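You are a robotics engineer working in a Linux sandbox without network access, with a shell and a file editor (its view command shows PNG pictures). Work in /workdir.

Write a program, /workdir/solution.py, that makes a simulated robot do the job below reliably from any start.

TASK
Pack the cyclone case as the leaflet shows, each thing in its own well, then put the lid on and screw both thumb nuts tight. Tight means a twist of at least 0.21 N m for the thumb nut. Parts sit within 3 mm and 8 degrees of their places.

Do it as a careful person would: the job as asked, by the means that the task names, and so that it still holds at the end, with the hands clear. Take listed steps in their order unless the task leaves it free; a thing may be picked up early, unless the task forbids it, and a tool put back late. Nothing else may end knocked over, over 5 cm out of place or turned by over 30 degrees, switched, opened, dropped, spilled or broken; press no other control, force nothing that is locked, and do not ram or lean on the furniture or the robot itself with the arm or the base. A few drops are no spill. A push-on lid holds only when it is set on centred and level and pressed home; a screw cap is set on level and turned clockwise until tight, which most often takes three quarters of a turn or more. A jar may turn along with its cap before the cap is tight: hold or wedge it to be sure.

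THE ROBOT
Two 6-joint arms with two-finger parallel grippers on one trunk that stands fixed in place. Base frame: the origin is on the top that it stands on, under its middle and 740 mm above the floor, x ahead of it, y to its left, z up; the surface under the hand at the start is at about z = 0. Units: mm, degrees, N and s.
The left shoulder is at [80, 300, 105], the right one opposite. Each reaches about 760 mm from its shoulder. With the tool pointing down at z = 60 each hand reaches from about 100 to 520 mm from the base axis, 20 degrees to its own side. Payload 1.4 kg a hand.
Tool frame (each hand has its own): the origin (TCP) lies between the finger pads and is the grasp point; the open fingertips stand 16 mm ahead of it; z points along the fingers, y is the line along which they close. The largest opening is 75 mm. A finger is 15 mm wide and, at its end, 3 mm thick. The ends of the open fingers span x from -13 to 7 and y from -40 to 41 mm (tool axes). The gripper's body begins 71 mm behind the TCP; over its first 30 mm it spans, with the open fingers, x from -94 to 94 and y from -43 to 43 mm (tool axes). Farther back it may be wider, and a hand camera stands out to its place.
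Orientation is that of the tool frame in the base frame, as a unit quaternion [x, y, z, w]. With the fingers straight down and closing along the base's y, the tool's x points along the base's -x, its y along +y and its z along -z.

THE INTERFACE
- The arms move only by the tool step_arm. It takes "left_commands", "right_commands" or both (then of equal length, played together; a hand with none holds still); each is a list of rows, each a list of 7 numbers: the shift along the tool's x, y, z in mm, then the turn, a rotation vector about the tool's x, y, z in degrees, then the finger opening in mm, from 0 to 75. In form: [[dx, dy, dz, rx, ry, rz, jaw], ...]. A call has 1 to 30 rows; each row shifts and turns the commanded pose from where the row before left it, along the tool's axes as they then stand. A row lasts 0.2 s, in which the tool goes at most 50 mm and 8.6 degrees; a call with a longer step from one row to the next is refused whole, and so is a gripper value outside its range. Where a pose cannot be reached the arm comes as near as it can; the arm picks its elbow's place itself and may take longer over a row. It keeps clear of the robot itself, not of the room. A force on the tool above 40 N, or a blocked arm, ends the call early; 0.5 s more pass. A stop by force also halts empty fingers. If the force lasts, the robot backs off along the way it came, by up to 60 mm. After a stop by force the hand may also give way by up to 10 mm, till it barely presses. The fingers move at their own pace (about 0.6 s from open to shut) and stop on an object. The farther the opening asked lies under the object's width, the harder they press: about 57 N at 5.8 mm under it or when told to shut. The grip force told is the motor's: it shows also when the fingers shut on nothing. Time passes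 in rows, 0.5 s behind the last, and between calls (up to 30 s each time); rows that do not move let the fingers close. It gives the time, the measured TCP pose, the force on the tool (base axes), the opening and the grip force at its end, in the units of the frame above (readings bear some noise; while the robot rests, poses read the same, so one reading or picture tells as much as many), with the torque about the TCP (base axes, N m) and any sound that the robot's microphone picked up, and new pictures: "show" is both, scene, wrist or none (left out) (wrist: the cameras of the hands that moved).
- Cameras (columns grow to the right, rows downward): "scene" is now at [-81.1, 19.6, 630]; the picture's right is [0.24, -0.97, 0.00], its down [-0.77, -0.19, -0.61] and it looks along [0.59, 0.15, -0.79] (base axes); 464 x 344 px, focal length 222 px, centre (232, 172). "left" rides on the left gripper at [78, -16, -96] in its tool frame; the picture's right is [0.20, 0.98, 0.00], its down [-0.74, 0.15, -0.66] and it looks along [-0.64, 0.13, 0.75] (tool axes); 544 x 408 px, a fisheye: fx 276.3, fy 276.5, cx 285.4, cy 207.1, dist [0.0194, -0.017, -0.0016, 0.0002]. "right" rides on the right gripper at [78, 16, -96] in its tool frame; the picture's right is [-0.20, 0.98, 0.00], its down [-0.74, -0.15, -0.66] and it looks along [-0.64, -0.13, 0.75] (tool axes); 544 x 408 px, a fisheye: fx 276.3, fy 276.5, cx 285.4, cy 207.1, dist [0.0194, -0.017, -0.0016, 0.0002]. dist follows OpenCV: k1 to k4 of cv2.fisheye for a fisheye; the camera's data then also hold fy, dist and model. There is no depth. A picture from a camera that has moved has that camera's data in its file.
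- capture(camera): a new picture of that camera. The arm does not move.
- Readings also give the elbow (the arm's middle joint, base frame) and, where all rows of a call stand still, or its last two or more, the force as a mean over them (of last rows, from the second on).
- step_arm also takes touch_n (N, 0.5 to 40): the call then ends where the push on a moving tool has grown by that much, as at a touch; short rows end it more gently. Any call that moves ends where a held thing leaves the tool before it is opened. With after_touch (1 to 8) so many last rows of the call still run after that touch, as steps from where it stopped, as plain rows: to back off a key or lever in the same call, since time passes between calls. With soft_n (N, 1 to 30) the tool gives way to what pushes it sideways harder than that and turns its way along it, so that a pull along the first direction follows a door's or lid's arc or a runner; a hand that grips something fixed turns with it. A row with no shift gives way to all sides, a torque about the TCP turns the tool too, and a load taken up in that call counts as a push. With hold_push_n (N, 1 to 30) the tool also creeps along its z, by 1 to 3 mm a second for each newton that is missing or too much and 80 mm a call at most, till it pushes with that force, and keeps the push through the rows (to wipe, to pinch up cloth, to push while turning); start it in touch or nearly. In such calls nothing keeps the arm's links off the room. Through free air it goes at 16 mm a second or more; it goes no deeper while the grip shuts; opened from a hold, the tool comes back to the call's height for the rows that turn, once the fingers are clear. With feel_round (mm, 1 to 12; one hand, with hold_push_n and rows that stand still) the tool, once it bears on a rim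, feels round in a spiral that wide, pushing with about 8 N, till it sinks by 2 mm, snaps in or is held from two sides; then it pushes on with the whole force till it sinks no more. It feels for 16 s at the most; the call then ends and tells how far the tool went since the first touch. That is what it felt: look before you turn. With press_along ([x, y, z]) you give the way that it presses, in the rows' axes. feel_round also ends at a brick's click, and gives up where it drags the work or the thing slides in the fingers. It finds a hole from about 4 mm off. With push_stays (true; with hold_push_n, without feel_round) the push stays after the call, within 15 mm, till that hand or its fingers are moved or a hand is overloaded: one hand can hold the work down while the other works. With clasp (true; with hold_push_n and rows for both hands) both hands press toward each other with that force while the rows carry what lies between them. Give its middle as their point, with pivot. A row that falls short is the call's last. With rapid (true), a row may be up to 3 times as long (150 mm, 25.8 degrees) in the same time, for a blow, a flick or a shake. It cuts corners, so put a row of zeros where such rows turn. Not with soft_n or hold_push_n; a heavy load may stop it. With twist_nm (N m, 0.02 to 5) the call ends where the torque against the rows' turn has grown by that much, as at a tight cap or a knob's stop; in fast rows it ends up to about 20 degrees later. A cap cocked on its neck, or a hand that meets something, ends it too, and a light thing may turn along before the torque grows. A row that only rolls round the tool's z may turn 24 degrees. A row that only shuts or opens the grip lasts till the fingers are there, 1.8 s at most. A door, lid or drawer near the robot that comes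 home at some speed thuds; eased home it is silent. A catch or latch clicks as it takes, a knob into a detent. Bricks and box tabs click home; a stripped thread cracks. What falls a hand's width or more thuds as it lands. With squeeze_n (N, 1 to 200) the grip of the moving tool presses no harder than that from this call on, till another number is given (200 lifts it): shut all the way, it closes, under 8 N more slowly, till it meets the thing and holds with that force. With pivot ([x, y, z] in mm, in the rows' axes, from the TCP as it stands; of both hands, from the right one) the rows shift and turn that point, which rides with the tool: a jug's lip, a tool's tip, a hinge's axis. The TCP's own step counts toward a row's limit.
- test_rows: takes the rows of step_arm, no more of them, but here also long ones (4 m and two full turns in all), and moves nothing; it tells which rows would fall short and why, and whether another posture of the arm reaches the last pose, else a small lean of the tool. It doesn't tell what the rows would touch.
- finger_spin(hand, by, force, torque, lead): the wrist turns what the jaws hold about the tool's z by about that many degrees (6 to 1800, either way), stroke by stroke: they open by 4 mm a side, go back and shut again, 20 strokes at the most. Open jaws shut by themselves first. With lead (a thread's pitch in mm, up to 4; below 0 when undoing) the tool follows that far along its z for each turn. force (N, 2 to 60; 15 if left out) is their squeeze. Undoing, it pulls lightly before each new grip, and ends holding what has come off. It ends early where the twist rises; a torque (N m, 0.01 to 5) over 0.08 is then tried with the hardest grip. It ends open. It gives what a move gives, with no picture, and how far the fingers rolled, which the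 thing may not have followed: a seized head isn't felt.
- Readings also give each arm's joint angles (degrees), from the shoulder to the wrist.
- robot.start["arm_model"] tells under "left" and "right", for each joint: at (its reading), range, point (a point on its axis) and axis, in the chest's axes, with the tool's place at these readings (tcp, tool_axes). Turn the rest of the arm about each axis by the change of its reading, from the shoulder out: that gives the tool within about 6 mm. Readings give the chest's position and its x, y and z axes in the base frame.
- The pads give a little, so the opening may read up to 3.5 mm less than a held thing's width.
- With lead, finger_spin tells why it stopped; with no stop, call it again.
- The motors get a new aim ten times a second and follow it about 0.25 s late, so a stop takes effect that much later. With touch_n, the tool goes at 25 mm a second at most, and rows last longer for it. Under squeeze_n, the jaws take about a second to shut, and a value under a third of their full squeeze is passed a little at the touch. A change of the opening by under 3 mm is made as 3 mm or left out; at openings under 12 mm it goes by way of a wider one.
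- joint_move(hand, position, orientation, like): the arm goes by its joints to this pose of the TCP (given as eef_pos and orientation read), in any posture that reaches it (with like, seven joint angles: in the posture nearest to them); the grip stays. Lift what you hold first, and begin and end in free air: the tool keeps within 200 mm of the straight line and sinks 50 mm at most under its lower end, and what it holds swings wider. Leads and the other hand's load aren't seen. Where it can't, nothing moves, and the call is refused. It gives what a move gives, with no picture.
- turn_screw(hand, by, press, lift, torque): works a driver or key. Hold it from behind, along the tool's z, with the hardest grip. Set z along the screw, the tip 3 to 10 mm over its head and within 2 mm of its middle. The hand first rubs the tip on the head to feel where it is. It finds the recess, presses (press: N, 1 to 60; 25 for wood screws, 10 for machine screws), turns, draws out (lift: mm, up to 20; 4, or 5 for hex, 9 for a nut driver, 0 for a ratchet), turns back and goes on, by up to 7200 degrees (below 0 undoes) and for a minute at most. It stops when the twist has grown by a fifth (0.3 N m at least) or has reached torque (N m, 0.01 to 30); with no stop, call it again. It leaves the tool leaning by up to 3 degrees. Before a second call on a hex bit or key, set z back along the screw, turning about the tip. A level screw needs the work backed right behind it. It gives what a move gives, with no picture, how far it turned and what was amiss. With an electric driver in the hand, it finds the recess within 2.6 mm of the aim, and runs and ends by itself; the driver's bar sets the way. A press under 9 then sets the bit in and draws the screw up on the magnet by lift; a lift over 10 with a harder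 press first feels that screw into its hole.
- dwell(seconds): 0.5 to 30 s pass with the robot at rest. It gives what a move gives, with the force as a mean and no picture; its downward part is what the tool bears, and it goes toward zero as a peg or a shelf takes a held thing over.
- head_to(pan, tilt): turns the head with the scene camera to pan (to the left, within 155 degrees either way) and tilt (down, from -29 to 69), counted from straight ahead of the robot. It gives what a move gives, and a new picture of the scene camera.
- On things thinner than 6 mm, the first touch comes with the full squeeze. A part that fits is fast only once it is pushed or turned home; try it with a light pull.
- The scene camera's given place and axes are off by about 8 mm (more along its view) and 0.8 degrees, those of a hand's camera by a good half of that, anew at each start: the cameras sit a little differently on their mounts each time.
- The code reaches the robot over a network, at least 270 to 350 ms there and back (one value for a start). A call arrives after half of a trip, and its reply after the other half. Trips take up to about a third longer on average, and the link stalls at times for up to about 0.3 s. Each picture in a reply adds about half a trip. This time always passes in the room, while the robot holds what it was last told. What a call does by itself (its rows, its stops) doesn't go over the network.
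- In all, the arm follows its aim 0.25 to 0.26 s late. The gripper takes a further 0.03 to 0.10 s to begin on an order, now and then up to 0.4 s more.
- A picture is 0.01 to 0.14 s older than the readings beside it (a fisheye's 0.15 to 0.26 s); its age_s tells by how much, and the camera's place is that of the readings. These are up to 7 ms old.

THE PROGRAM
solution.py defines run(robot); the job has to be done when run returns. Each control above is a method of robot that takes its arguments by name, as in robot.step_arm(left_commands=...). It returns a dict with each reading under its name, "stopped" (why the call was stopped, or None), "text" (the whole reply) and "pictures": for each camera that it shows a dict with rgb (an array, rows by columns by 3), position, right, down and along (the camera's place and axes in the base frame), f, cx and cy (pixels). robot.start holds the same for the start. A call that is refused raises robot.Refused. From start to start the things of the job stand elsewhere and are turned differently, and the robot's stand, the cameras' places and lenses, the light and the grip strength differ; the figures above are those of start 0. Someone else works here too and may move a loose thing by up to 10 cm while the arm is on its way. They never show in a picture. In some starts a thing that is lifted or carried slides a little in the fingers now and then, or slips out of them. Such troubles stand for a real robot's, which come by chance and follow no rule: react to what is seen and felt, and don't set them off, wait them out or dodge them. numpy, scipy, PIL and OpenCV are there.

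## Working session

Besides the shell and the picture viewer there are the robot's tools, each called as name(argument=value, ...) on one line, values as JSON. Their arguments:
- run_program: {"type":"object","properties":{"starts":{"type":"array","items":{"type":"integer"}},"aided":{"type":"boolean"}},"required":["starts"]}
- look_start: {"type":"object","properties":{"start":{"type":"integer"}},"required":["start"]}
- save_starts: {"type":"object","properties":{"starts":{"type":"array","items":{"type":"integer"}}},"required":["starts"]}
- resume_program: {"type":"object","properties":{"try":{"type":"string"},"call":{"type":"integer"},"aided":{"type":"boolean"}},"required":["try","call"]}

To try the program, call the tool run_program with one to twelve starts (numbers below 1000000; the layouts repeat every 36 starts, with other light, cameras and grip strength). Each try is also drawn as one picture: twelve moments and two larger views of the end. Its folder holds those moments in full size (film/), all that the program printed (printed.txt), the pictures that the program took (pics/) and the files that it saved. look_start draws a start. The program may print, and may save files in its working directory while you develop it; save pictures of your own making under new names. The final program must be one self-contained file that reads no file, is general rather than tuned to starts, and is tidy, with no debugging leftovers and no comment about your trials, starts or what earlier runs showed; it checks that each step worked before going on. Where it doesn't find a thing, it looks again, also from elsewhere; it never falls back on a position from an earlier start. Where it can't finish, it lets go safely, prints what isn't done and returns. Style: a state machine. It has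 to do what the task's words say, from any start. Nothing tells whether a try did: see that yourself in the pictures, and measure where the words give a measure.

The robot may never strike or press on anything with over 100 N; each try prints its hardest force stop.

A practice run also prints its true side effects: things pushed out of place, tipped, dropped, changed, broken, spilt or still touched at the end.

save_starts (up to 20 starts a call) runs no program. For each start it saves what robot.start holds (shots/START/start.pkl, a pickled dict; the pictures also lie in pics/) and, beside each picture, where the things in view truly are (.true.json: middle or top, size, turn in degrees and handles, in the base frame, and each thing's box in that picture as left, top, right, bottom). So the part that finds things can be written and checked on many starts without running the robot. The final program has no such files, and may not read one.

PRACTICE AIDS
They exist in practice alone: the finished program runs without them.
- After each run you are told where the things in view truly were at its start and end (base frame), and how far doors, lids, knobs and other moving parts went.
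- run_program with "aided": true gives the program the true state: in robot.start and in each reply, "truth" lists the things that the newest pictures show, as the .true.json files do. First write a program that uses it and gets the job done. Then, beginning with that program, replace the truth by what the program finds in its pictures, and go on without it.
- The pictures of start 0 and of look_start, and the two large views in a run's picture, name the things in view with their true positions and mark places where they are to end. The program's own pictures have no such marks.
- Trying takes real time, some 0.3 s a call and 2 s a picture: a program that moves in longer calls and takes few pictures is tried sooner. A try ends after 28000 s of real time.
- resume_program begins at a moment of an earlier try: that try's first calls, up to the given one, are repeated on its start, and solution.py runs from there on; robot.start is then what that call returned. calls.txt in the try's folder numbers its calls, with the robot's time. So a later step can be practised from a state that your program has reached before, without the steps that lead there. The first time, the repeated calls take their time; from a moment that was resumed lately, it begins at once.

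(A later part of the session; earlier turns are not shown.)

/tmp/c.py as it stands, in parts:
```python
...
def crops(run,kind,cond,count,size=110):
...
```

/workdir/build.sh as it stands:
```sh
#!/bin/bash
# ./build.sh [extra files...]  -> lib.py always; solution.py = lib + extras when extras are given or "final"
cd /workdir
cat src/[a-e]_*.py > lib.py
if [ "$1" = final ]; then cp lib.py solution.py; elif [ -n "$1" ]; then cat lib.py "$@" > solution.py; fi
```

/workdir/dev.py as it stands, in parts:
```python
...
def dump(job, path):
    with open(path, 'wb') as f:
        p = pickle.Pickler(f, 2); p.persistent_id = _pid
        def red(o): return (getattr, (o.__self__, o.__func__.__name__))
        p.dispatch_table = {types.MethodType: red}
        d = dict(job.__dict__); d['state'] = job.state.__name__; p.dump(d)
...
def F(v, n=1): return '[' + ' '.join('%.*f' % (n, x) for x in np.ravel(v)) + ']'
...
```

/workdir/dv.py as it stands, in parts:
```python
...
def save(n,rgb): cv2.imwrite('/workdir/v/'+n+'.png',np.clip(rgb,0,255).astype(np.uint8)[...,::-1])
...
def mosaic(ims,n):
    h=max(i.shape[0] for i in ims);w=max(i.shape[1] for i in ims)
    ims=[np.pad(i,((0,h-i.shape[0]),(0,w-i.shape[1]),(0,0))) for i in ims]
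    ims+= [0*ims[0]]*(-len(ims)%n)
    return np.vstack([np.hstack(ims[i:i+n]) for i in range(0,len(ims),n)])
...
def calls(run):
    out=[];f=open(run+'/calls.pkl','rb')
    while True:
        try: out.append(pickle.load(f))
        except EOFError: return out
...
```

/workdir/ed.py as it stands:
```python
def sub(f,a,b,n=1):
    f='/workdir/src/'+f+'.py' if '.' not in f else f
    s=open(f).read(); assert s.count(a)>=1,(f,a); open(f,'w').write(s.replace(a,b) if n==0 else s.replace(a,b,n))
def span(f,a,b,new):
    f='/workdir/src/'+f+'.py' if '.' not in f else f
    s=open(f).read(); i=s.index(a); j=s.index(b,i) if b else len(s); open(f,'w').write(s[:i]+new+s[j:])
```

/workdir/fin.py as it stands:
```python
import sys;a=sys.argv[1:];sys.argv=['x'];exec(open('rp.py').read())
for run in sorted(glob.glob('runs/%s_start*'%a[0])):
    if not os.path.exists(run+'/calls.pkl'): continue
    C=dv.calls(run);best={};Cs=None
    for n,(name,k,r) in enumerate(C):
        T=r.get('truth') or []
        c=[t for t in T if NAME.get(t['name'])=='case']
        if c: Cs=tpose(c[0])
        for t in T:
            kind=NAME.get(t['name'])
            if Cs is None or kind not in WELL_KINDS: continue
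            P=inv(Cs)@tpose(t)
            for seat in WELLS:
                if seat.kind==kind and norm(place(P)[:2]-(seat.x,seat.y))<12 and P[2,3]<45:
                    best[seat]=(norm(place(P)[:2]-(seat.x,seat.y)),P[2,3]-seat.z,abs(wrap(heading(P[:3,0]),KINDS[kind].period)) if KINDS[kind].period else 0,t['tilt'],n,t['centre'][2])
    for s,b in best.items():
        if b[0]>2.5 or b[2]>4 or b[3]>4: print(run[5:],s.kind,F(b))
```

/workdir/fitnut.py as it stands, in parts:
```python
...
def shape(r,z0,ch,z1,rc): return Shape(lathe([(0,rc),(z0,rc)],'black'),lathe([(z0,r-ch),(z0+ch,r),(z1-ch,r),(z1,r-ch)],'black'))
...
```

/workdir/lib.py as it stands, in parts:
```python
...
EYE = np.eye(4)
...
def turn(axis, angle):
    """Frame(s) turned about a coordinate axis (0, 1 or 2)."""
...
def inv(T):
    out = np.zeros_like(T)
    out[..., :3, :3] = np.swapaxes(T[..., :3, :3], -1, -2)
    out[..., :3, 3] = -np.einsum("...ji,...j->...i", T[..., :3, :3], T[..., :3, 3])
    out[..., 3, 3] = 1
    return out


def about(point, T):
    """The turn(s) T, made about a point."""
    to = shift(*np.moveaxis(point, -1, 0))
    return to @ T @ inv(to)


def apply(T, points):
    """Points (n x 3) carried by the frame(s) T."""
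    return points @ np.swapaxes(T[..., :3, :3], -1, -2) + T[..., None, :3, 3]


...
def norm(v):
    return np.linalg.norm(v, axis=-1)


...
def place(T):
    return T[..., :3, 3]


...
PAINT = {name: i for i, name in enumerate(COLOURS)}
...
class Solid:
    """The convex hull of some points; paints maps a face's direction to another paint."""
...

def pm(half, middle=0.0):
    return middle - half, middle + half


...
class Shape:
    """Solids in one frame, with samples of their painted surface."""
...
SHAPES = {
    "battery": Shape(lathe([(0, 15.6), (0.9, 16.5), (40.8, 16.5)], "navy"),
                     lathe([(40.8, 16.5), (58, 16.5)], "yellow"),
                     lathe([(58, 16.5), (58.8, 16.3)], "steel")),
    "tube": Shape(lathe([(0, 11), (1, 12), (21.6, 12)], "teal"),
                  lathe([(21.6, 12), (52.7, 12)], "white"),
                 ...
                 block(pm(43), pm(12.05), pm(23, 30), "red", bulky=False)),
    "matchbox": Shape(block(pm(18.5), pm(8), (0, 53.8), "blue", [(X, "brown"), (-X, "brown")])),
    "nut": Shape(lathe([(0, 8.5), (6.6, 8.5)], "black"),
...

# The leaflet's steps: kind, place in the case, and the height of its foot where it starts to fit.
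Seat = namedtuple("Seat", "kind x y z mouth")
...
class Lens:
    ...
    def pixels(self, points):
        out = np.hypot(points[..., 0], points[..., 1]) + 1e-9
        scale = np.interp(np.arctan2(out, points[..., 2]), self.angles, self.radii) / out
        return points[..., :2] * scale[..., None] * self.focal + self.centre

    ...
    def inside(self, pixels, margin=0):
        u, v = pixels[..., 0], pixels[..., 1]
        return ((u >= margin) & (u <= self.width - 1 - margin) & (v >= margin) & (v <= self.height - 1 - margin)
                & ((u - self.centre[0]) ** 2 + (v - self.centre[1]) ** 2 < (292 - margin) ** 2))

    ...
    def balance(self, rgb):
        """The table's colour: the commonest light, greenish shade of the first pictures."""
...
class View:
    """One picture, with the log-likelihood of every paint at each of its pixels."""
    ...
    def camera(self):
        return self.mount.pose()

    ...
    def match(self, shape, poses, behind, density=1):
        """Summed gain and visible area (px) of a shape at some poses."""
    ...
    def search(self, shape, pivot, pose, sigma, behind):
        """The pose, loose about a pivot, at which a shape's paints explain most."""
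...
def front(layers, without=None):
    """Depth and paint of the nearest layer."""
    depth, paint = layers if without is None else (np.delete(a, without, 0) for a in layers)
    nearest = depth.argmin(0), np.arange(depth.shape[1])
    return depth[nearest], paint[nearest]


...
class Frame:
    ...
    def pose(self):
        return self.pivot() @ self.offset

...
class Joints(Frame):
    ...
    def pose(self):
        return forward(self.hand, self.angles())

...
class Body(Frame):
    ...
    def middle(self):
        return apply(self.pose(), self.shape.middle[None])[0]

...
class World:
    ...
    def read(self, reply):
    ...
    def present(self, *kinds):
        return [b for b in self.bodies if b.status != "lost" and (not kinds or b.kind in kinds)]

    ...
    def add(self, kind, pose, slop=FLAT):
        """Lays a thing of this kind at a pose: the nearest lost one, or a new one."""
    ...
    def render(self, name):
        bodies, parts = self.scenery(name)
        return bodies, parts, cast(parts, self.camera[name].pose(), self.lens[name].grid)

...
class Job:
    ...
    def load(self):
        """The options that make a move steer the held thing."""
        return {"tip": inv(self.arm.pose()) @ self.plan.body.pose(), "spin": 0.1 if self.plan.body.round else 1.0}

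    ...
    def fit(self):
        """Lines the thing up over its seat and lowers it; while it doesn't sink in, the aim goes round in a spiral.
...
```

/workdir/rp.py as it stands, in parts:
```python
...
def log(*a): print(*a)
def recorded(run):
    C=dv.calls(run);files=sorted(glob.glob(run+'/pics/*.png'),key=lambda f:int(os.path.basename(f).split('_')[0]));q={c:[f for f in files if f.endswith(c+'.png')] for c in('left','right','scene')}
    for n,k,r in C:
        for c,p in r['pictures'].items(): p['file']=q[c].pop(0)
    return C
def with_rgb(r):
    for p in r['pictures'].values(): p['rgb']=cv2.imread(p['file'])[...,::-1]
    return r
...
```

View /workdir/v/o.png

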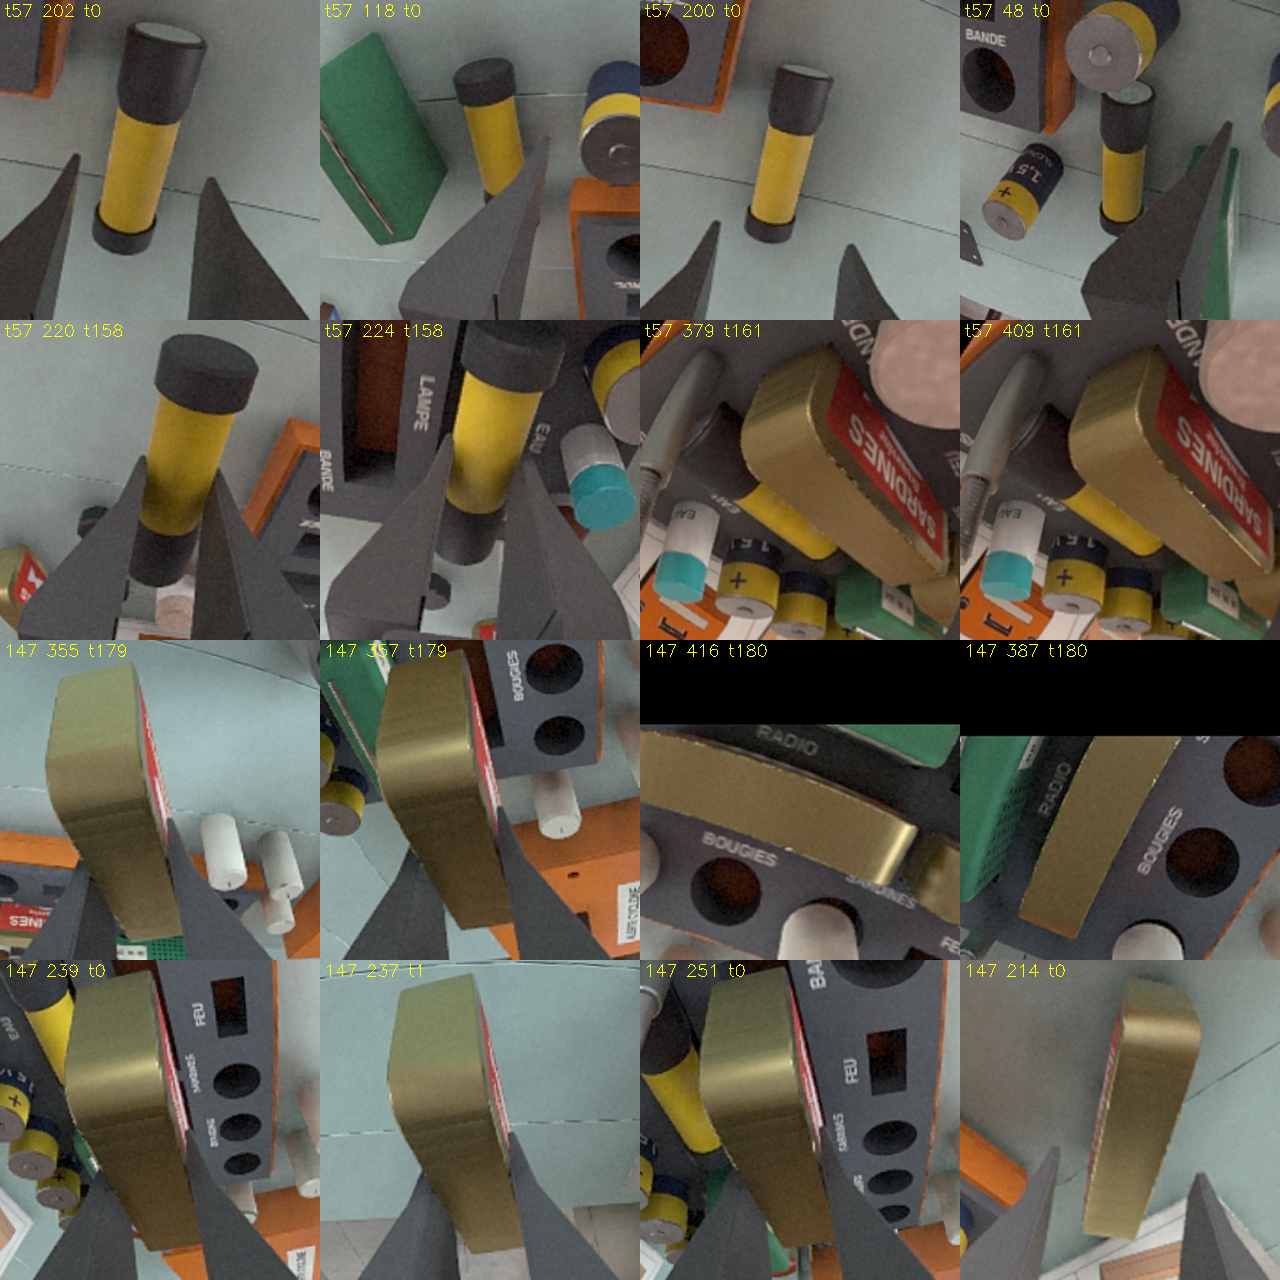

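```bash
cd /workdir; sed -n 205,275p runs/037_start78/log.txt | grep -E "look|choose > app|SETBACK" | cut -c1-150; echo; grep -n "SETBACK" -A75 runs/037_start147/log.txt | grep -E "look tin|choose > app|SETBACK|\+tin" | cut -c1-150 | head -24; python - <<'E'
import sys;sys.argv=['x'];exec(open('/tmp/c.py').read().split("if __name__")[0])
ims=crops('runs/037_start78','radio',lambda t,n:50<t['tilt']<80,4)+crops('runs/037_start78','radio',lambda t,n:t['tilt']>170 and t['centre'][2]<35,4)+crops('runs/037_start147','tin',lambda t,n:80<t['tilt']<100 and t['centre'][2]<20,4)
dv.save('o',dv.mosaic(ims,4))
E
```

```text
[243 564]    look radio loose fit 2.3 24/77 err [0.5 1.8 -12.2] tilt 90/64
[245 568]    look radio loose fit 1.8 16/89 err [0.5 1.9 -12.2] tilt 90/64
[250 578]    look radio held fit 1.2 9/102 err [0.1 2.0 -12.5] tilt 90/64
[252 583]    look radio held fit 0.0 8/113 err [3.1 0.4 -13.0] tilt 90/64
[257 592]    look radio loose fit 2.5 57/77 err [1.1 1.3 -0.3] tilt 90/90
[257 592] choose > approach torch left cost 11 lean 0 open 33 at [196 81 15] -> (56, 21) cpu 2
[259 599]    look torch loose fit 2.7 60/67 err [0.8 -0.1 -0.2] tilt 0/0
[261 603]    look torch loose fit 2.8 78/91 err [0.8 -0.0 -0.2] tilt 0/0
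[266 613]    look torch held fit 2.6 43/77 err [0.6 0.6 0.0] tilt 1/1
[268 619]    look torch held fit 2.8 47/69 err [0.7 -0.1 -0.5] tilt 0/1
[270 623]    look torch held fit 3.2 55/78 err [0.6 0.4 0.1] tilt 0/1
[277 635]    look torch loose fit 3.0 48/54 err [0.2 0.3 0.4] tilt 1/0
[277 635] choose > approach radio left cost 83 lean 45 open 75 at [137 4 14] -> table[156 12 48] cpu 2
[279 642]    look radio loose fit 2.2 48/73 err [1.1 2.6 -0.4] tilt 90/90
[281 645]    look radio loose fit 2.2 52/79 err [1.1 2.1 -0.3] tilt 90/90
[286 654]    look radio held fit 3.6 48/59 err [-0.6 1.6 1.6] tilt 90/91
[288 662]    look radio held fit 3.2 77/94 err [-0.0 -2.1 2.4] tilt 93/95
[293 670]    look radio loose fit 3.7 53/56 err [0.4 0.4 -0.1] tilt 90/90
[293 670] choose > approach radio right cost 39 lean 33 open 50 at [143 36 48] -> table[140 40 0] cpu 2
[296 683]    look radio loose fit 3.5 34/37 err [0.2 0.5 -0.0] tilt 90/90
[298 687]    look radio loose fit 3.1 42/58 err [0.6 0.5 -0.1] tilt 90/90
[303 696]    look radio held fit 3.4 79/94 err [0.7 5.5 3.0] tilt 83/91
[305 704]    look radio held fit 3.5 67/88 err [0.5 0.4 5.4] tilt 1/173
[310 712]    look radio loose fit 2.6 25/57 err [1.3 0.1 1.2] tilt 0/180
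[310 712] choose > approach radio left cost 19 lean 10 open 50 at [143 51 32] -> (-58, 21) cpu 2
[313 728]    look radio loose fit 3.0 56/111 err [0.7 0.4 1.2] tilt 0/180
[315 732]    look radio loose fit 3.0 94/167 err [0.6 0.4 1.2] tilt 0/180
[320 741]    look radio held fit 2.0 53/160 err [-0.5 0.1 1.7] tilt 3/176
[322 746]    look radio held fit 3.1 41/126 err [0.2 1.0 1.3] tilt 0/179

192:[219 476] SETBACK lift Setback('stopped in row 4 (left hand): the held thing left the tool; the commanded pose is now the measured one')
194-[222 480]    look tin loose fit 1.2 136/145 err [0.1 -0.2 -0.1] tilt 90/90 +tin[411 121 12]
200-[224 485] choose > approach tin right cost 7 lean 15 open 46 at [505 -456 30] -> (56.0, -25) cpu 1
201-[228 500]    look tin loose fit 2.4 87/112 err [0.0 0.8 0.3] tilt 0/0
202-[230 503]    look tin loose fit 2.4 103/132 err [0.0 0.9 0.3] tilt 0/0
207-[237 517]    look tin held fit 2.2 75/114 err [-0.2 0.7 0.9] tilt 1/1
209-[239 522]    look tin held fit 3.6 92/116 err [-0.1 -0.6 0.4] tilt 1/0
212-[241 525]    look tin held fit 3.4 90/114 err [-0.5 -0.6 -0.1] tilt 0/0
215-[246 534]    look tin held fit 3.5 89/114 err [-0.1 0.1 0.1] tilt 0/1
218-[251 543]    look tin held fit 3.5 61/80 err [-0.0 0.3 -0.2] tilt 0/0
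223-[259 557]    look tin loose fit 3.4 49/58 err [-0.4 0.4 0.0] tilt 1/0
225-[259 557] choose > approach tin left cost 97 lean 15 open 74 at [411 120 12] -> table[150 -100 12] cpu 2
226-[262 572]    look tin loose fit 1.3 107/114 err [-0.0 -0.1 -0.1] tilt 90/90
228-[262 572] choose > approach tin left cost 103 lean 0 open 75 at [411 121 12] -> table[90 -100 12] cpu 2
229-[264 578]    look tin loose fit 1.1 135/149 err [-0.0 -0.1 -0.1] tilt 90/90
230-[266 581]    look tin loose fit 1.2 123/138 err [0.0 0.0 -0.0] tilt 90/90
235-[271 591]    look tin held fit 1.0 103/155 err [-0.7 -0.0 1.1] tilt 90/90
237-[273 596]    look tin held fit 1.2 144/167 err [0.3 -0.2 1.4] tilt 90/90
240-[278 603]    look tin loose fit 0.8 136/161 err [0.1 -0.8 0.1] tilt 90/90
242-[278 603] choose > approach tin right cost 71 lean 30 open 74 at [121 -99 12] -> table[94 -115 51] cpu 2
243-[281 619]    look tin loose fit 0.7 171/186 err [0.0 -0.7 0.1] tilt 90/90
244-[283 623]    look tin loose fit 1.6 224/245 err [-0.1 -0.6 0.1] tilt 90/90
246-[284 626] choose > approach tin left cost 63 lean 45 open 74 at [121 -99 12] -> table[105 -74 51] cpu 2
247-[287 641]    look tin loose fit 1.0 98/126 err [-0.1 -0.6 0.1] tilt 90/90
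```

View /workdir/v/o.png

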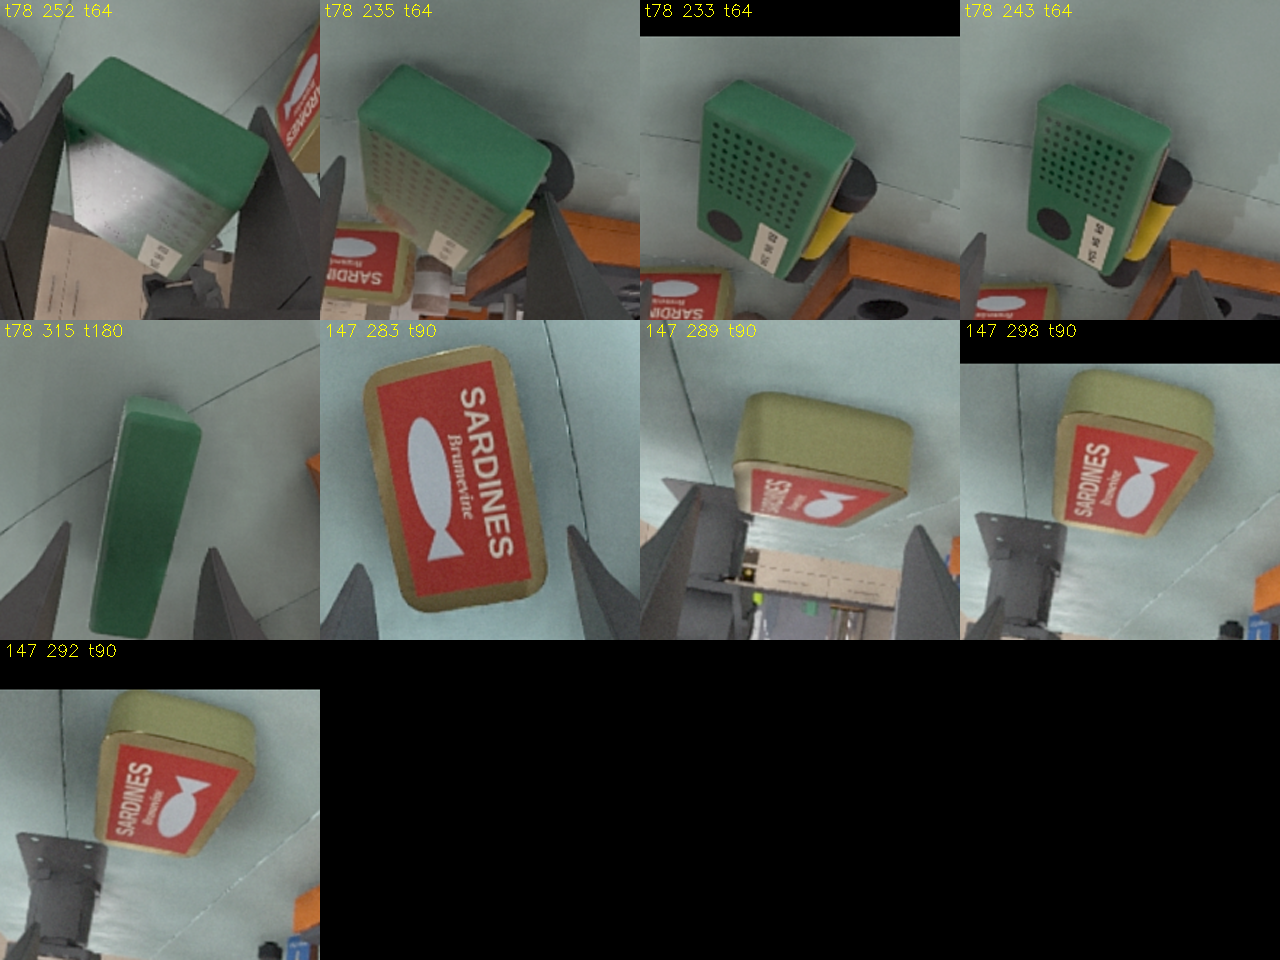

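```bash
cd /workdir; python - <<'E' 2>&1 | cut -c1-200
import re,glob,collections
S=collections.Counter();Fl=collections.Counter();N=0
for f in sorted(glob.glob('runs/0[23][0-9]_start*/log.txt')):
    if f[5:8] in('030',) or int(f[5:8])<25: continue
    L=open(f).read().split('\n');N+=1;kind=None;fell=set()
    for i,l in enumerate(L):
        m=re.search(r'choose > approach (\w+)',l)
        if m: kind=m[1]
        if 'SETBACK' in l and ('left the tool' in l or 'slipped' in l): S[kind]+=1
        m=re.search(r'look (\w+) loose .* tilt (\d+)/(\d+)',l)
        if m and int(m[3])>40 and m[1]!='torch': fell.add(m[1])
    for k in fell: Fl[k]+=1
    if fell: print(f[5:-8],fell,end='; ')
print();print(N,S,Fl)
E
cat > /tmp/r.py <<'E'
import sys;sys.argv=['x'];exec(open('rp.py').read())
def rect(w,name,pic,pose,y,hx,hz,s=4):
    xs,zs=np.meshgrid(np.arange(-hx,hx,1/s)*(1 if y<0 else -1),np.arange(hz,-4,-1/s))
    P=apply(inv(w.camera[name].pose())@pose,np.c_[xs.ravel(),np.full(xs.size,y),zs.ravel()])
    u=np.float32(w.lens[name].pixels(P)).reshape(*xs.shape,2)
    return cv2.remap(np.ascontiguousarray(pic['rgb']),u,None,cv2.INTER_CUBIC)
best={}
for run in ['runs/037_start81','runs/037_start87','runs/037_start76']:
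  C=recorded(run)
  for ck in sorted(glob.glob(run+'/ck_*'),key=os.path.getmtime)[3:]:
    n=int(os.path.basename(ck)[3:7]);r=C[n][2]
    if n>480: break
    if not r['pictures']: continue
    w=load(ck,None).world
    for name in r['pictures']:
      for b in w.present('tin','radio','matchbox'):
        if b.status=='packed' or not b.fit or not b.fit.good: continue
        e=apply(inv(b.pose()),place(w.camera[name].pose())[None])[0]-b.shape.middle
        if not w.lens[name].inside(w.lens[name].pixels(apply(inv(w.camera[name].pose()),b.middle()[None])),50)[0]: continue
        key=b.kind,np.sign(e[1]);q=abs(e[1])/norm(e)**2.5*b.fit.area**.3
        y=key[1]*b.shape.solids[0].points[:,1].max()
        best.setdefault(key,[]).append((q,run,n,rect(w,name,with_rgb(r)['pictures'][name],b.pose(),y,55,68,3)))
ims=[]
for k in sorted(best):
    for q,run,n,im in sorted(best[k],key=lambda t:-t[0])[:4]:
        im=dv.gam(im).copy();cv2.putText(im,'%s %+d %d'%(*k,n),(2,12),0,.45,(255,255,0),1);ims.append(im)
dv.save('o',dv.mosaic(ims,4))
E
python /tmp/r.py
```

```text
025_start9 {'battery'}; 029_start11 {'candle'}; 029_start13 {'matchbox'}; 029_start15 {'tin'}; 029_start16 {'tin'}; 029_start19 {'matchbox', 'flask'}; 031_start28 {'flask'}; 031_start33 {'tin'}; 032_s
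79 Counter({'battery': 11, 'tin': 6, 'radio': 6, 'lid': 3, 'torch': 3, 'flask': 2, 'candle': 1}) Counter({'tin': 5, 'battery': 4, 'flask': 3, 'radio': 3, 'candle': 2, 'matchbox': 2})
```

View /workdir/v/o.png

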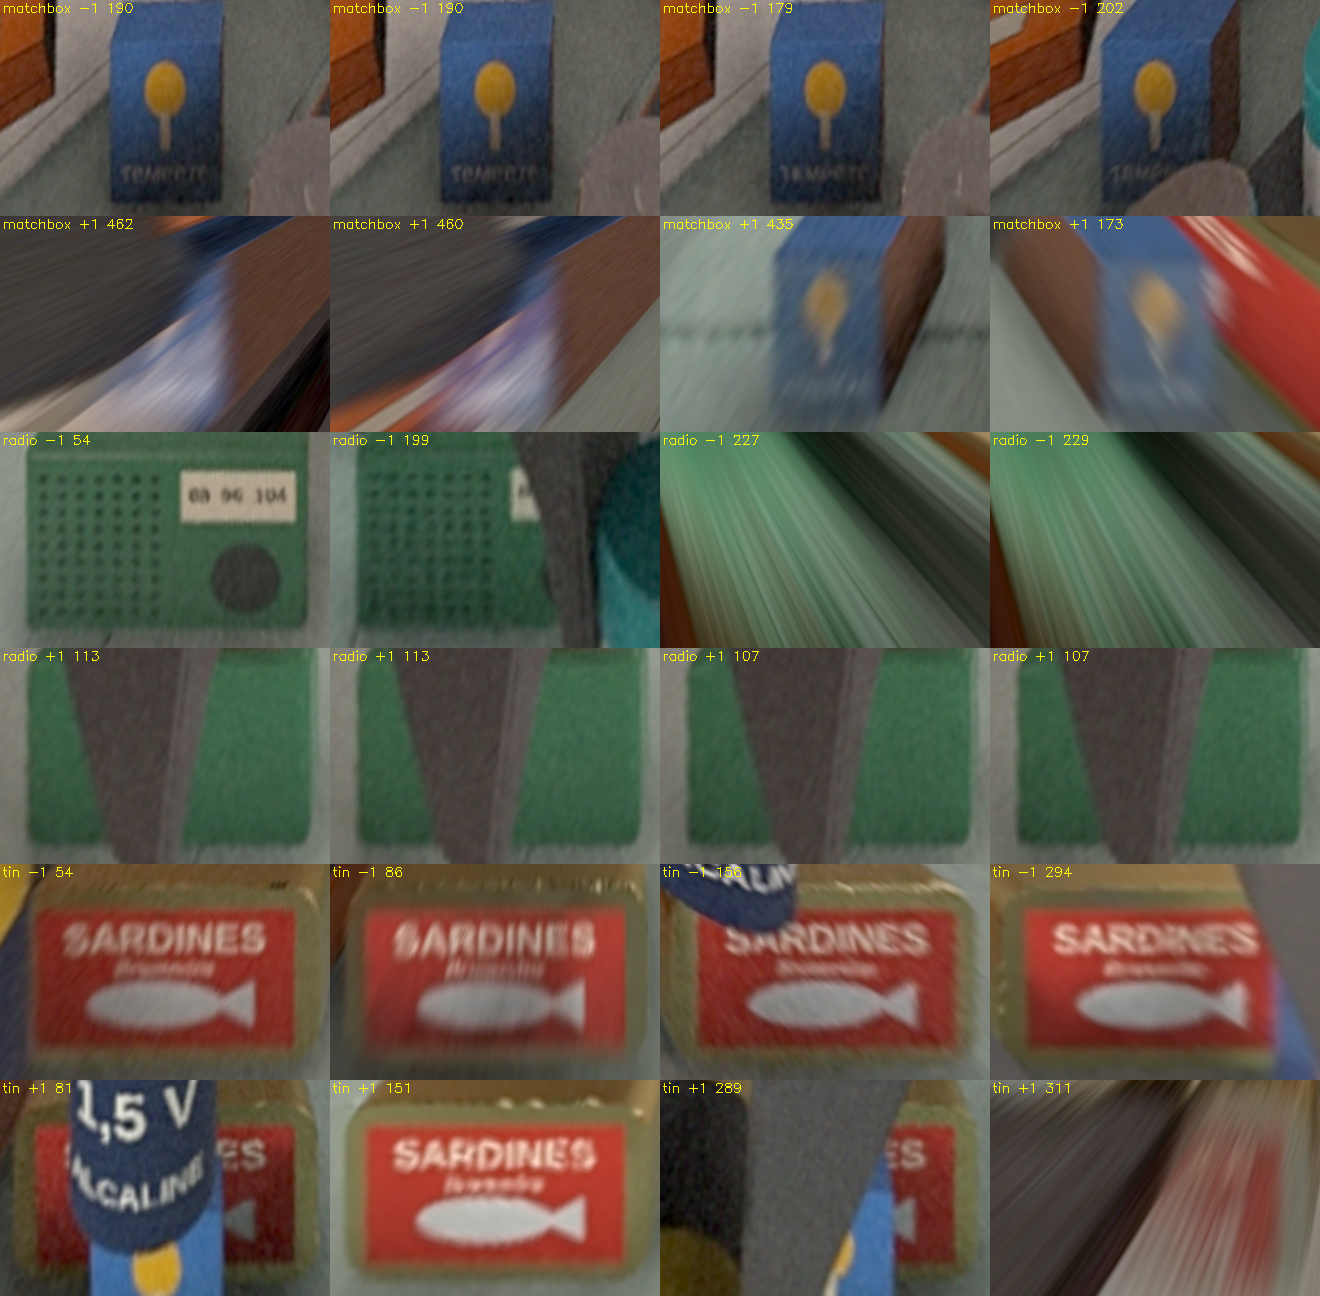

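```bash
cd /workdir; cat > /tmp/e.py <<'E'
from ed import *
sub('b_model','''def pm(half''','''def oval(x, y, z, half_x, half_z, paint):
    """A print on a face that looks along y; x counts to the right of one who looks at it."""
    a = np.radians(np.arange(0, 360, 30))
    return Solid([(-np.sign(y) * (x + half_x * np.cos(t)), skin, z + half_z * np.sin(t)) for t in a for skin in pm(0.02, y)], paint)


def pm(half''')
sub('b_zkit','''# The leaflet's steps''','''# What tells which way round a box is: its details, and the paint on which they stand.
DETAILS = {
    "radio": (Shape(*SHAPES["radio"].solids[1:], oval(26.5, -13.5, 18, 11, 11, "black")), "green"),
    "tin": (Shape(*[oval(-3.5, y, 21.3, 22, 7.5, "white") for y in pm(12)]), "red"),
    "matchbox": (Shape(*[oval(0, y, 38.3, 6.5, 9.5, "yellow") for y in pm(8)]), "blue"),
}

# The leaflet's steps''')
E
PYTHONPATH=. python /tmp/e.py; ./build.sh; cat > tway.py <<'E'
import sys;a=sys.argv[1:];sys.argv=['x'];exec(open('rp.py').read())
out=[]
for run in [r for p in a[1:] for r in sorted(glob.glob('runs/'+p))]:
  if not os.path.exists(run+'/calls.pkl'): continue
  C=recorded(run);seen=set()
  for ck in sorted(glob.glob(run+'/ck_*'),key=os.path.getmtime)[3:]:
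    n=int(os.path.basename(ck)[3:7]);r=C[n][2]
    if not r['pictures'] or n in seen: continue
    seen.add(n);w=load(ck,None).world
    if not [b for b in w.present(*DETAILS) if b.status!='packed' and b.fit]: continue
    for name in r['pictures']:
      v=View(w.lens[name],with_rgb(r)['pictures'][name],w.camera[name]);bodies,parts,layers=w.render(name);del r['pictures'][name]['rgb']
      depth,paint=front(layers);own=layers[0].argmin(0)
      for k,b in enumerate(bodies):
        if b.kind in DETAILS and b.fit:
            flips=about(b.shape.solids[0].middle,np.array([EYE,turn(0,180),turn(1,180),turn(2,180)]))
            g,ar=v.match(DETAILS[b.kind][0],b.pose()@flips,(depth,np.where(own==k,PAINT[DETAILS[b.kind][1]],paint)),3)
            e=apply(inv(b.pose()),place(v.camera)[None])[0]-b.shape.middle
            out.append((run[5:],n,b.kind,b.status,b.strayed,b.fit.good,b.fit.fair,b.fit.area,e,g,ar,b.pose()[2,2]))
pickle.dump(out,open(a[0],'wb'))
E
(timeout 500 python tway.py /tmp/w1.pkl '037_start7*' &  timeout 500 python tway.py /tmp/w2.pkl '037_start8*' 037_start147; wait); python - <<'E'
import pickle,numpy as np
np.set_printoptions(precision=0,suppress=True,linewidth=200)
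O=pickle.load(open('/tmp/w1.pkl','rb'))+pickle.load(open('/tmp/w2.pkl','rb'))
for kind in('radio','tin','matchbox'):
  for st in('loose','held'):
    R=[o for o in O if o[2]==kind and o[3]==st and not o[4]]
    lead=np.array([o[9][0]-max(o[9][1:] if kind=='radio' else o[9][1:3]) for o in R])
    print(kind,st,len(R),np.percentile(lead,[0,1,5,10,25,50,75,90,100]))
    for i in np.argsort(lead)[:4]: o=R[i];print('   ',o[0],o[1],o[5],o[6],o[8],o[9],o[10])
for o in O:
    if o[4] and o[0] in('037_start78','037_start147'): print(o[0][4:],o[1],o[2],o[3],o[5],o[6],'%.1f'%o[11],o[8],o[9],o[10])
E
```

```text
radio loose 106 [-628. -510.    0.    0.   53.  315.  983. 1833. 4315.]
    037_start147 149 True True [133. 252. 148.] [ -628. -1069.     0. -1852.] [157. 305.   0. 586.]
    037_start147 139 True True [118. 244. 154.] [ -533. -1151.     0.  -951.] [133. 325.   0. 243.]
    037_start76 109 True True [290. 254. 152.] [  -87. -1190.     0.  -963.] [ 69. 297.   0. 298.]
    037_start77 113 True True [-350.  -98.  208.] [ -49.    0. -257.   10.] [16.  0. 65.  3.]
radio held 24 [ 936.  971. 1087. 1103. 1352. 1726. 2004. 2263. 2358.]
    037_start76 320 True True [115.  13.  98.] [  936.   -19.     0. -2067.] [454.   8.   0. 517.]
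    037_start89 239 True True [-87. -15. 123.] [ 1086.     0.   -94. -2672.] [717.   0.  40. 668.]
    037_start76 323 True True [115.  13.  98.] [ 1094.    -2.     0. -2003.] [455.   7.   0. 517.]
    037_start87 226 True True [-81. -15. 124.] [ 1122.     0.   -37. -2876.] [774.   0.  17. 722.]
tin loose 288 [ -16.   -7.    0.    0.    3.   69.  623. 1132. 2418.]
    037_start79 39 True True [-303.  -57.  215.] [-19.  -5.  -3. -17.] [8. 1. 1. 9.]
    037_start87 81 False False [562. -93. 181.] [-19.  -6. -10. -20.] [7. 1. 2. 6.]
    037_start89 53 True True [232.  88. 198.] [-11.   0.   0. -22.] [20.  0.  0. 19.]
    037_start89 263 True True [368.  31. 226.] [-6.  0.  0. -7.] [4. 0. 0. 4.]
tin held 44 [-59. -50. -36. -29.  -7.  -1.  12.  33.  71.]
    037_start87 323 True True [-130.  -15.   61.] [-78. -33. -19. -79.] [21. 12. 10. 21.]
    037_start77 288 True True [-54. -22. 133.] [-84. -46. -88. -94.] [37. 12. 22. 43.]
    037_start87 321 True True [-130.  -15.   61.] [-54. -28. -18. -50.] [21. 11.  7. 19.]
    037_start77 290 True True [-56. -22. 132.] [ -78.  -47.  -87. -111.] [33. 14. 24. 46.]
matchbox loose 227 [-128. -109.  -66.  -45.  -21.   -5.   53.  153.  583.]
    037_start78 418 True True [ 164. -247.  225.] [-128.    0.    0. -121.] [60.  0.  0. 59.]
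    037_start78 398 False False [  30. -314.  227.] [-172.  -56.  -56. -169.] [82. 24. 24. 82.]
    037_start78 429 True True [ 162. -176.  172.] [-231. -124. -120. -244.] [104.  54.  52. 107.]
    037_start78 125 True True [ 90. -88. 189.] [-264. -161. -161. -268.] [115.  70.  70. 117.]
matchbox held 22 [23. 24. 25. 26. 33. 40. 54. 63. 75.]
    037_start87 460 True True [-84. -15. 124.] [  0. -23. -24.   0.] [ 0. 11. 12.  0.]
    037_start76 463 True True [-77. -13. 115.] [ -0. -26. -26.  -2.] [ 1. 13. 12.  3.]
    037_start87 458 True True [-84. -15. 124.] [  0. -26. -30.   0.] [ 0. 11. 12.  0.]
    037_start77 440 True True [-81.  13. 110.] [ -0. -33. -27.   0.] [ 1. 16. 14.  0.]
start78 227 radio loose True True -0.0 [-91. 236.  31.] [ -642.  1590.   -32. -5306.] [ 164. 1043.    9. 1361.]
start78 229 radio loose True True 0.0 [  -8. -266.  -41.] [ 4331.  -137. -4087.   -22.] [1110.  139. 1282.   32.]
start78 231 radio loose True True 0.0 [-155. -180.  -17.] [ 1621.  -362. -5369.   -30.] [ 851.  115. 1392.   30.]
start78 235 radio loose False False 0.0 [-164.  -80.  -14.] [  846.  -169. -2101.     0.] [ 616.   66. 1426.    0.]
start78 241 radio loose True True 0.0 [ -21. -263.  -29.] [ 4291.  -430. -4439.  -167.] [1132.  150. 1331.   89.]
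start78 250 radio held False False 0.0 [-147.  -83.  -14.] [  715.   -43. -4404.     0.] [ 818.   98. 1930.    0.]
start78 252 radio held False False -0.0 [-147.  -83.  -14.] [  782.  -133. -2155.     0.] [ 814.   85. 1925.    0.]
start78 257 radio loose True True -0.0 [-146. -178.  -10.] [ 3013.  -403. -5590.  -167.] [ 932.  119. 1486.   57.]
start78 266 radio loose True True -0.0 [-112. -206.  -78.] [ 2505.  -882. -5419.   -41.] [ 939.  226. 1512.   12.]
start78 268 radio loose False False -0.0 [-253. -207.  177.] [ 518.    0.  163. -253.] [155.   0. 340.  70.]
start78 277 radio loose False False 0.0 [-257. -211.  179.] [ 232.    0.  129. -194.] [ 71.   0. 331.  49.]
start78 286 radio held True True -0.0 [-170.  -16.  -16.] [-39.   0.   8.   0.] [15.  0. 33.  0.]
start78 288 radio held True True -0.1 [-170.  -14.  -17.] [ -5.   0. -47.   0.] [ 1.  0. 21.  0.]
start78 293 radio loose True True -0.0 [271. -14.  10.] [-22. -30. -21. -27.] [6. 9. 6. 8.]
start78 303 radio held True True 0.1 [152. -14.  16.] [-20.   0. -12. -47.] [32.  0.  3. 23.]
start78 305 radio held True True 1.0 [152. -14.  16.] [-59.   0. -11.  83.] [33.  0.  3. 23.]
start78 310 radio loose True True 1.0 [156. -19. 111.] [-1023.     0.   -50.  -956.] [277.   0.  24. 239.]
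start78 320 radio held False False 1.0 [-68. -14. 137.] [-3027.     0.   -73. -2820.] [779.   0.  21. 733.]
start78 322 radio held False True 1.0 [-68. -14. 137.] [-3114.     0.   -11. -2781.] [779.   0.  22. 733.]
start78 330 radio loose False True 1.0 [-66. -19. 225.] [-1272.     0.    -6. -1207.] [325.   0.   8. 302.]
start147 222 tin loose True True -0.0 [  83. -214.  -22.] [ 1328. -2898. -2899.  1479.] [718. 725. 725. 717.]
start147 224 tin loose True True -0.0 [  2. 251.  35.] [ 1294. -2604. -2601.  1166.] [631. 651. 651. 631.]
start147 259 tin loose False False -0.0 [237. 210. 296.] [  33. -221. -161.   -5.] [46. 64. 50. 42.]
start147 262 tin loose True True -0.0 [-143. -175.  -18.] [-2500.  1078.  1100. -2503.] [625. 576. 577. 626.]
start147 271 tin held True True -0.0 [115. 104. -18.] [-4562.  1434.  1415. -4433.] [1157.  996.  996. 1155.]
start147 273 tin held True True 0.0 [116. 104. -18.] [-4534.  1104.  1147. -4464.] [1154.  993.  993. 1152.]
start147 278 tin loose True True 0.0 [108. 194. -17.] [-2953.  1152.  1309. -2876.] [746. 696. 696. 745.]
start147 292 tin loose True True -0.0 [165. 110. -19.] [-2231.   928.  1016. -2211.] [558. 495. 495. 557.]
start147 295 tin loose True True 0.0 [ -22. -217.   24.] [ 1915. -3400. -3297.  2121.] [858. 873. 874. 858.]
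start147 305 tin held True True 0.0 [-166.   16.   17.] [-35. -81. -81. -34.] [17. 21. 21. 16.]
start147 307 tin held True True 0.0 [-167.   16.   17.] [ 48. -26. -20.  43.] [18. 20. 22. 15.]
start147 312 tin loose True True -0.0 [259. -18.  19.] [10. 16. 16.  9.] [8. 8. 8. 7.]
start147 327 tin loose True True 0.0 [245.  14. -59.] [4. 5. 6. 4.] [3. 3. 3. 3.]
start147 337 tin held False True 0.8 [-134.  -16.   95.] [-44.   0.   0. -47.] [12.  0.  0. 13.]
start147 339 tin held True True 1.0 [-134.  -16.   96.] [-45.   0.   0. -47.] [12.  0.  0. 12.]
start147 344 tin loose True True 1.0 [165.  17. 187.] [-13.   3.   4. -14.] [6. 6. 6. 6.]
start147 355 tin held True True 1.0 [-110.   20.   96.] [-146.  -46.  -54. -165.] [38. 34. 42. 44.]
start147 357 tin held True True 1.0 [-110.   20.   96.] [-147.  -41.  -38. -161.] [38. 37. 47. 42.]
start147 373 tin loose True True 1.0 [-114.   20.  178.] [ -1. -57. -41.  -0.] [ 3. 24. 22.  3.]
```

```bash
cd /workdir; cat > /tmp/m.py <<'E'
import sys;sys.argv=['x'];exec(open('rp.py').read())
S={p:Shape(*[oval(0,y,38.3,5.5,8.5,p) for y in pm(8)]) for p in('yellow','gold','orange')}
for run in sorted(glob.glob('runs/03[67]_start*'))[::2]:
  if not os.path.exists(run+'/calls.pkl'): continue
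  C=recorded(run);best=[]
  for ck in sorted(glob.glob(run+'/ck_*choose*'),key=os.path.getmtime):
    n=int(os.path.basename(ck)[3:7]);r=C[n][2]
    if not r['pictures']: continue
    w=load(ck,None).world
    for name in r['pictures']:
      for b in w.present('matchbox'):
        if b.status=='loose' and b.fit and b.fit.good:
            e=apply(inv(b.pose()),place(w.camera[name].pose())[None])[0]-b.shape.middle
            best.append((abs(e[1])/norm(e)**2,n,name,w,b))
  for q,n,name,w,b in sorted(best,key=lambda t:-t[0])[:2]:
      r=C[n][2];v=View(w.lens[name],with_rgb(r)['pictures'][name],w.camera[name]);bodies,parts,layers=w.render(name);depth=front(layers)[0]
      o=[v.match(s,b.pose(),(depth,np.full(len(depth),PAINT['blue'])),3) for s in S.values()]
      P=apply(inv(v.camera)@b.pose(),np.array([[0,y,38.3] for y in pm(8)]));u=v.lens.pixels(P[norm(P).argmin()]).round().astype(int)
      print(run[5:],n,'area %.0f'%o[0][1],F([g/max(a,1) for g,a in o]),F(np.log(v.rgb[u[1],u[0]]/v.lens.balance(v.rgb)+.08),2))
E
python /tmp/m.py
```

```text
036_start31 181 area 78 [-1.4 -1.5 -2.0] [0.49 -0.01 -1.31]
036_start31 375 area 44 [-1.5 -0.4 -2.0] [0.50 0.02 -1.26]
036_start60 289 area 109 [-1.4 -0.9 -2.0] [0.06 -0.41 -1.42]
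036_start60 67 area 75 [-1.7 -0.6 -2.0] [0.06 -0.43 -1.44]
036_start65 212 area 78 [-2.3 1.2 -2.0] [-0.15 -0.69 -1.40]
036_start65 234 area 86 [-2.3 0.6 -2.0] [0.01 -0.50 -1.20]
036_start67 184 area 72 [0.5 -1.4 -2.0] [0.40 -0.07 -1.62]
036_start67 337 area 65 [0.9 -1.5 -2.0] [0.36 -0.09 -1.63]
036_start69 70 area 64 [-1.8 -0.3 -2.0] [0.37 -0.11 -1.26]
036_start69 149 area 57 [-2.3 1.2 -2.0] [-0.17 -0.63 -1.41]
037_start147 152 area 93 [1.4 -1.8 -2.0] [0.54 0.11 -1.40]
037_start147 466 area 75 [0.1 -1.5 -2.0] [0.60 0.18 -1.03]
037_start76 119 area 10 [-2.3 0.5 -2.0] [-0.29 -0.52 -0.56]
037_start76 142 area 83 [-1.5 -1.7 -2.0] [0.39 -0.14 -1.98]
037_start78 277 area 108 [-1.9 -0.8 -2.0] [-0.12 -0.62 -1.67]
037_start78 330 area 78 [-2.3 -0.4 -2.0] [-0.18 -0.64 -1.38]
037_start80 396 area 9 [-2.3 -2.3 -2.0] [0.19 0.05 0.05]
037_start80 536 area 8 [-2.3 -2.3 -2.0] [-0.39 -0.50 -0.26]
037_start87 447 area 79 [-0.4 -1.2 -2.0] [0.62 0.21 -1.04]
037_start87 52 area 14 [-2.3 -0.7 -0.6] [-0.03 -0.34 -0.74]
```

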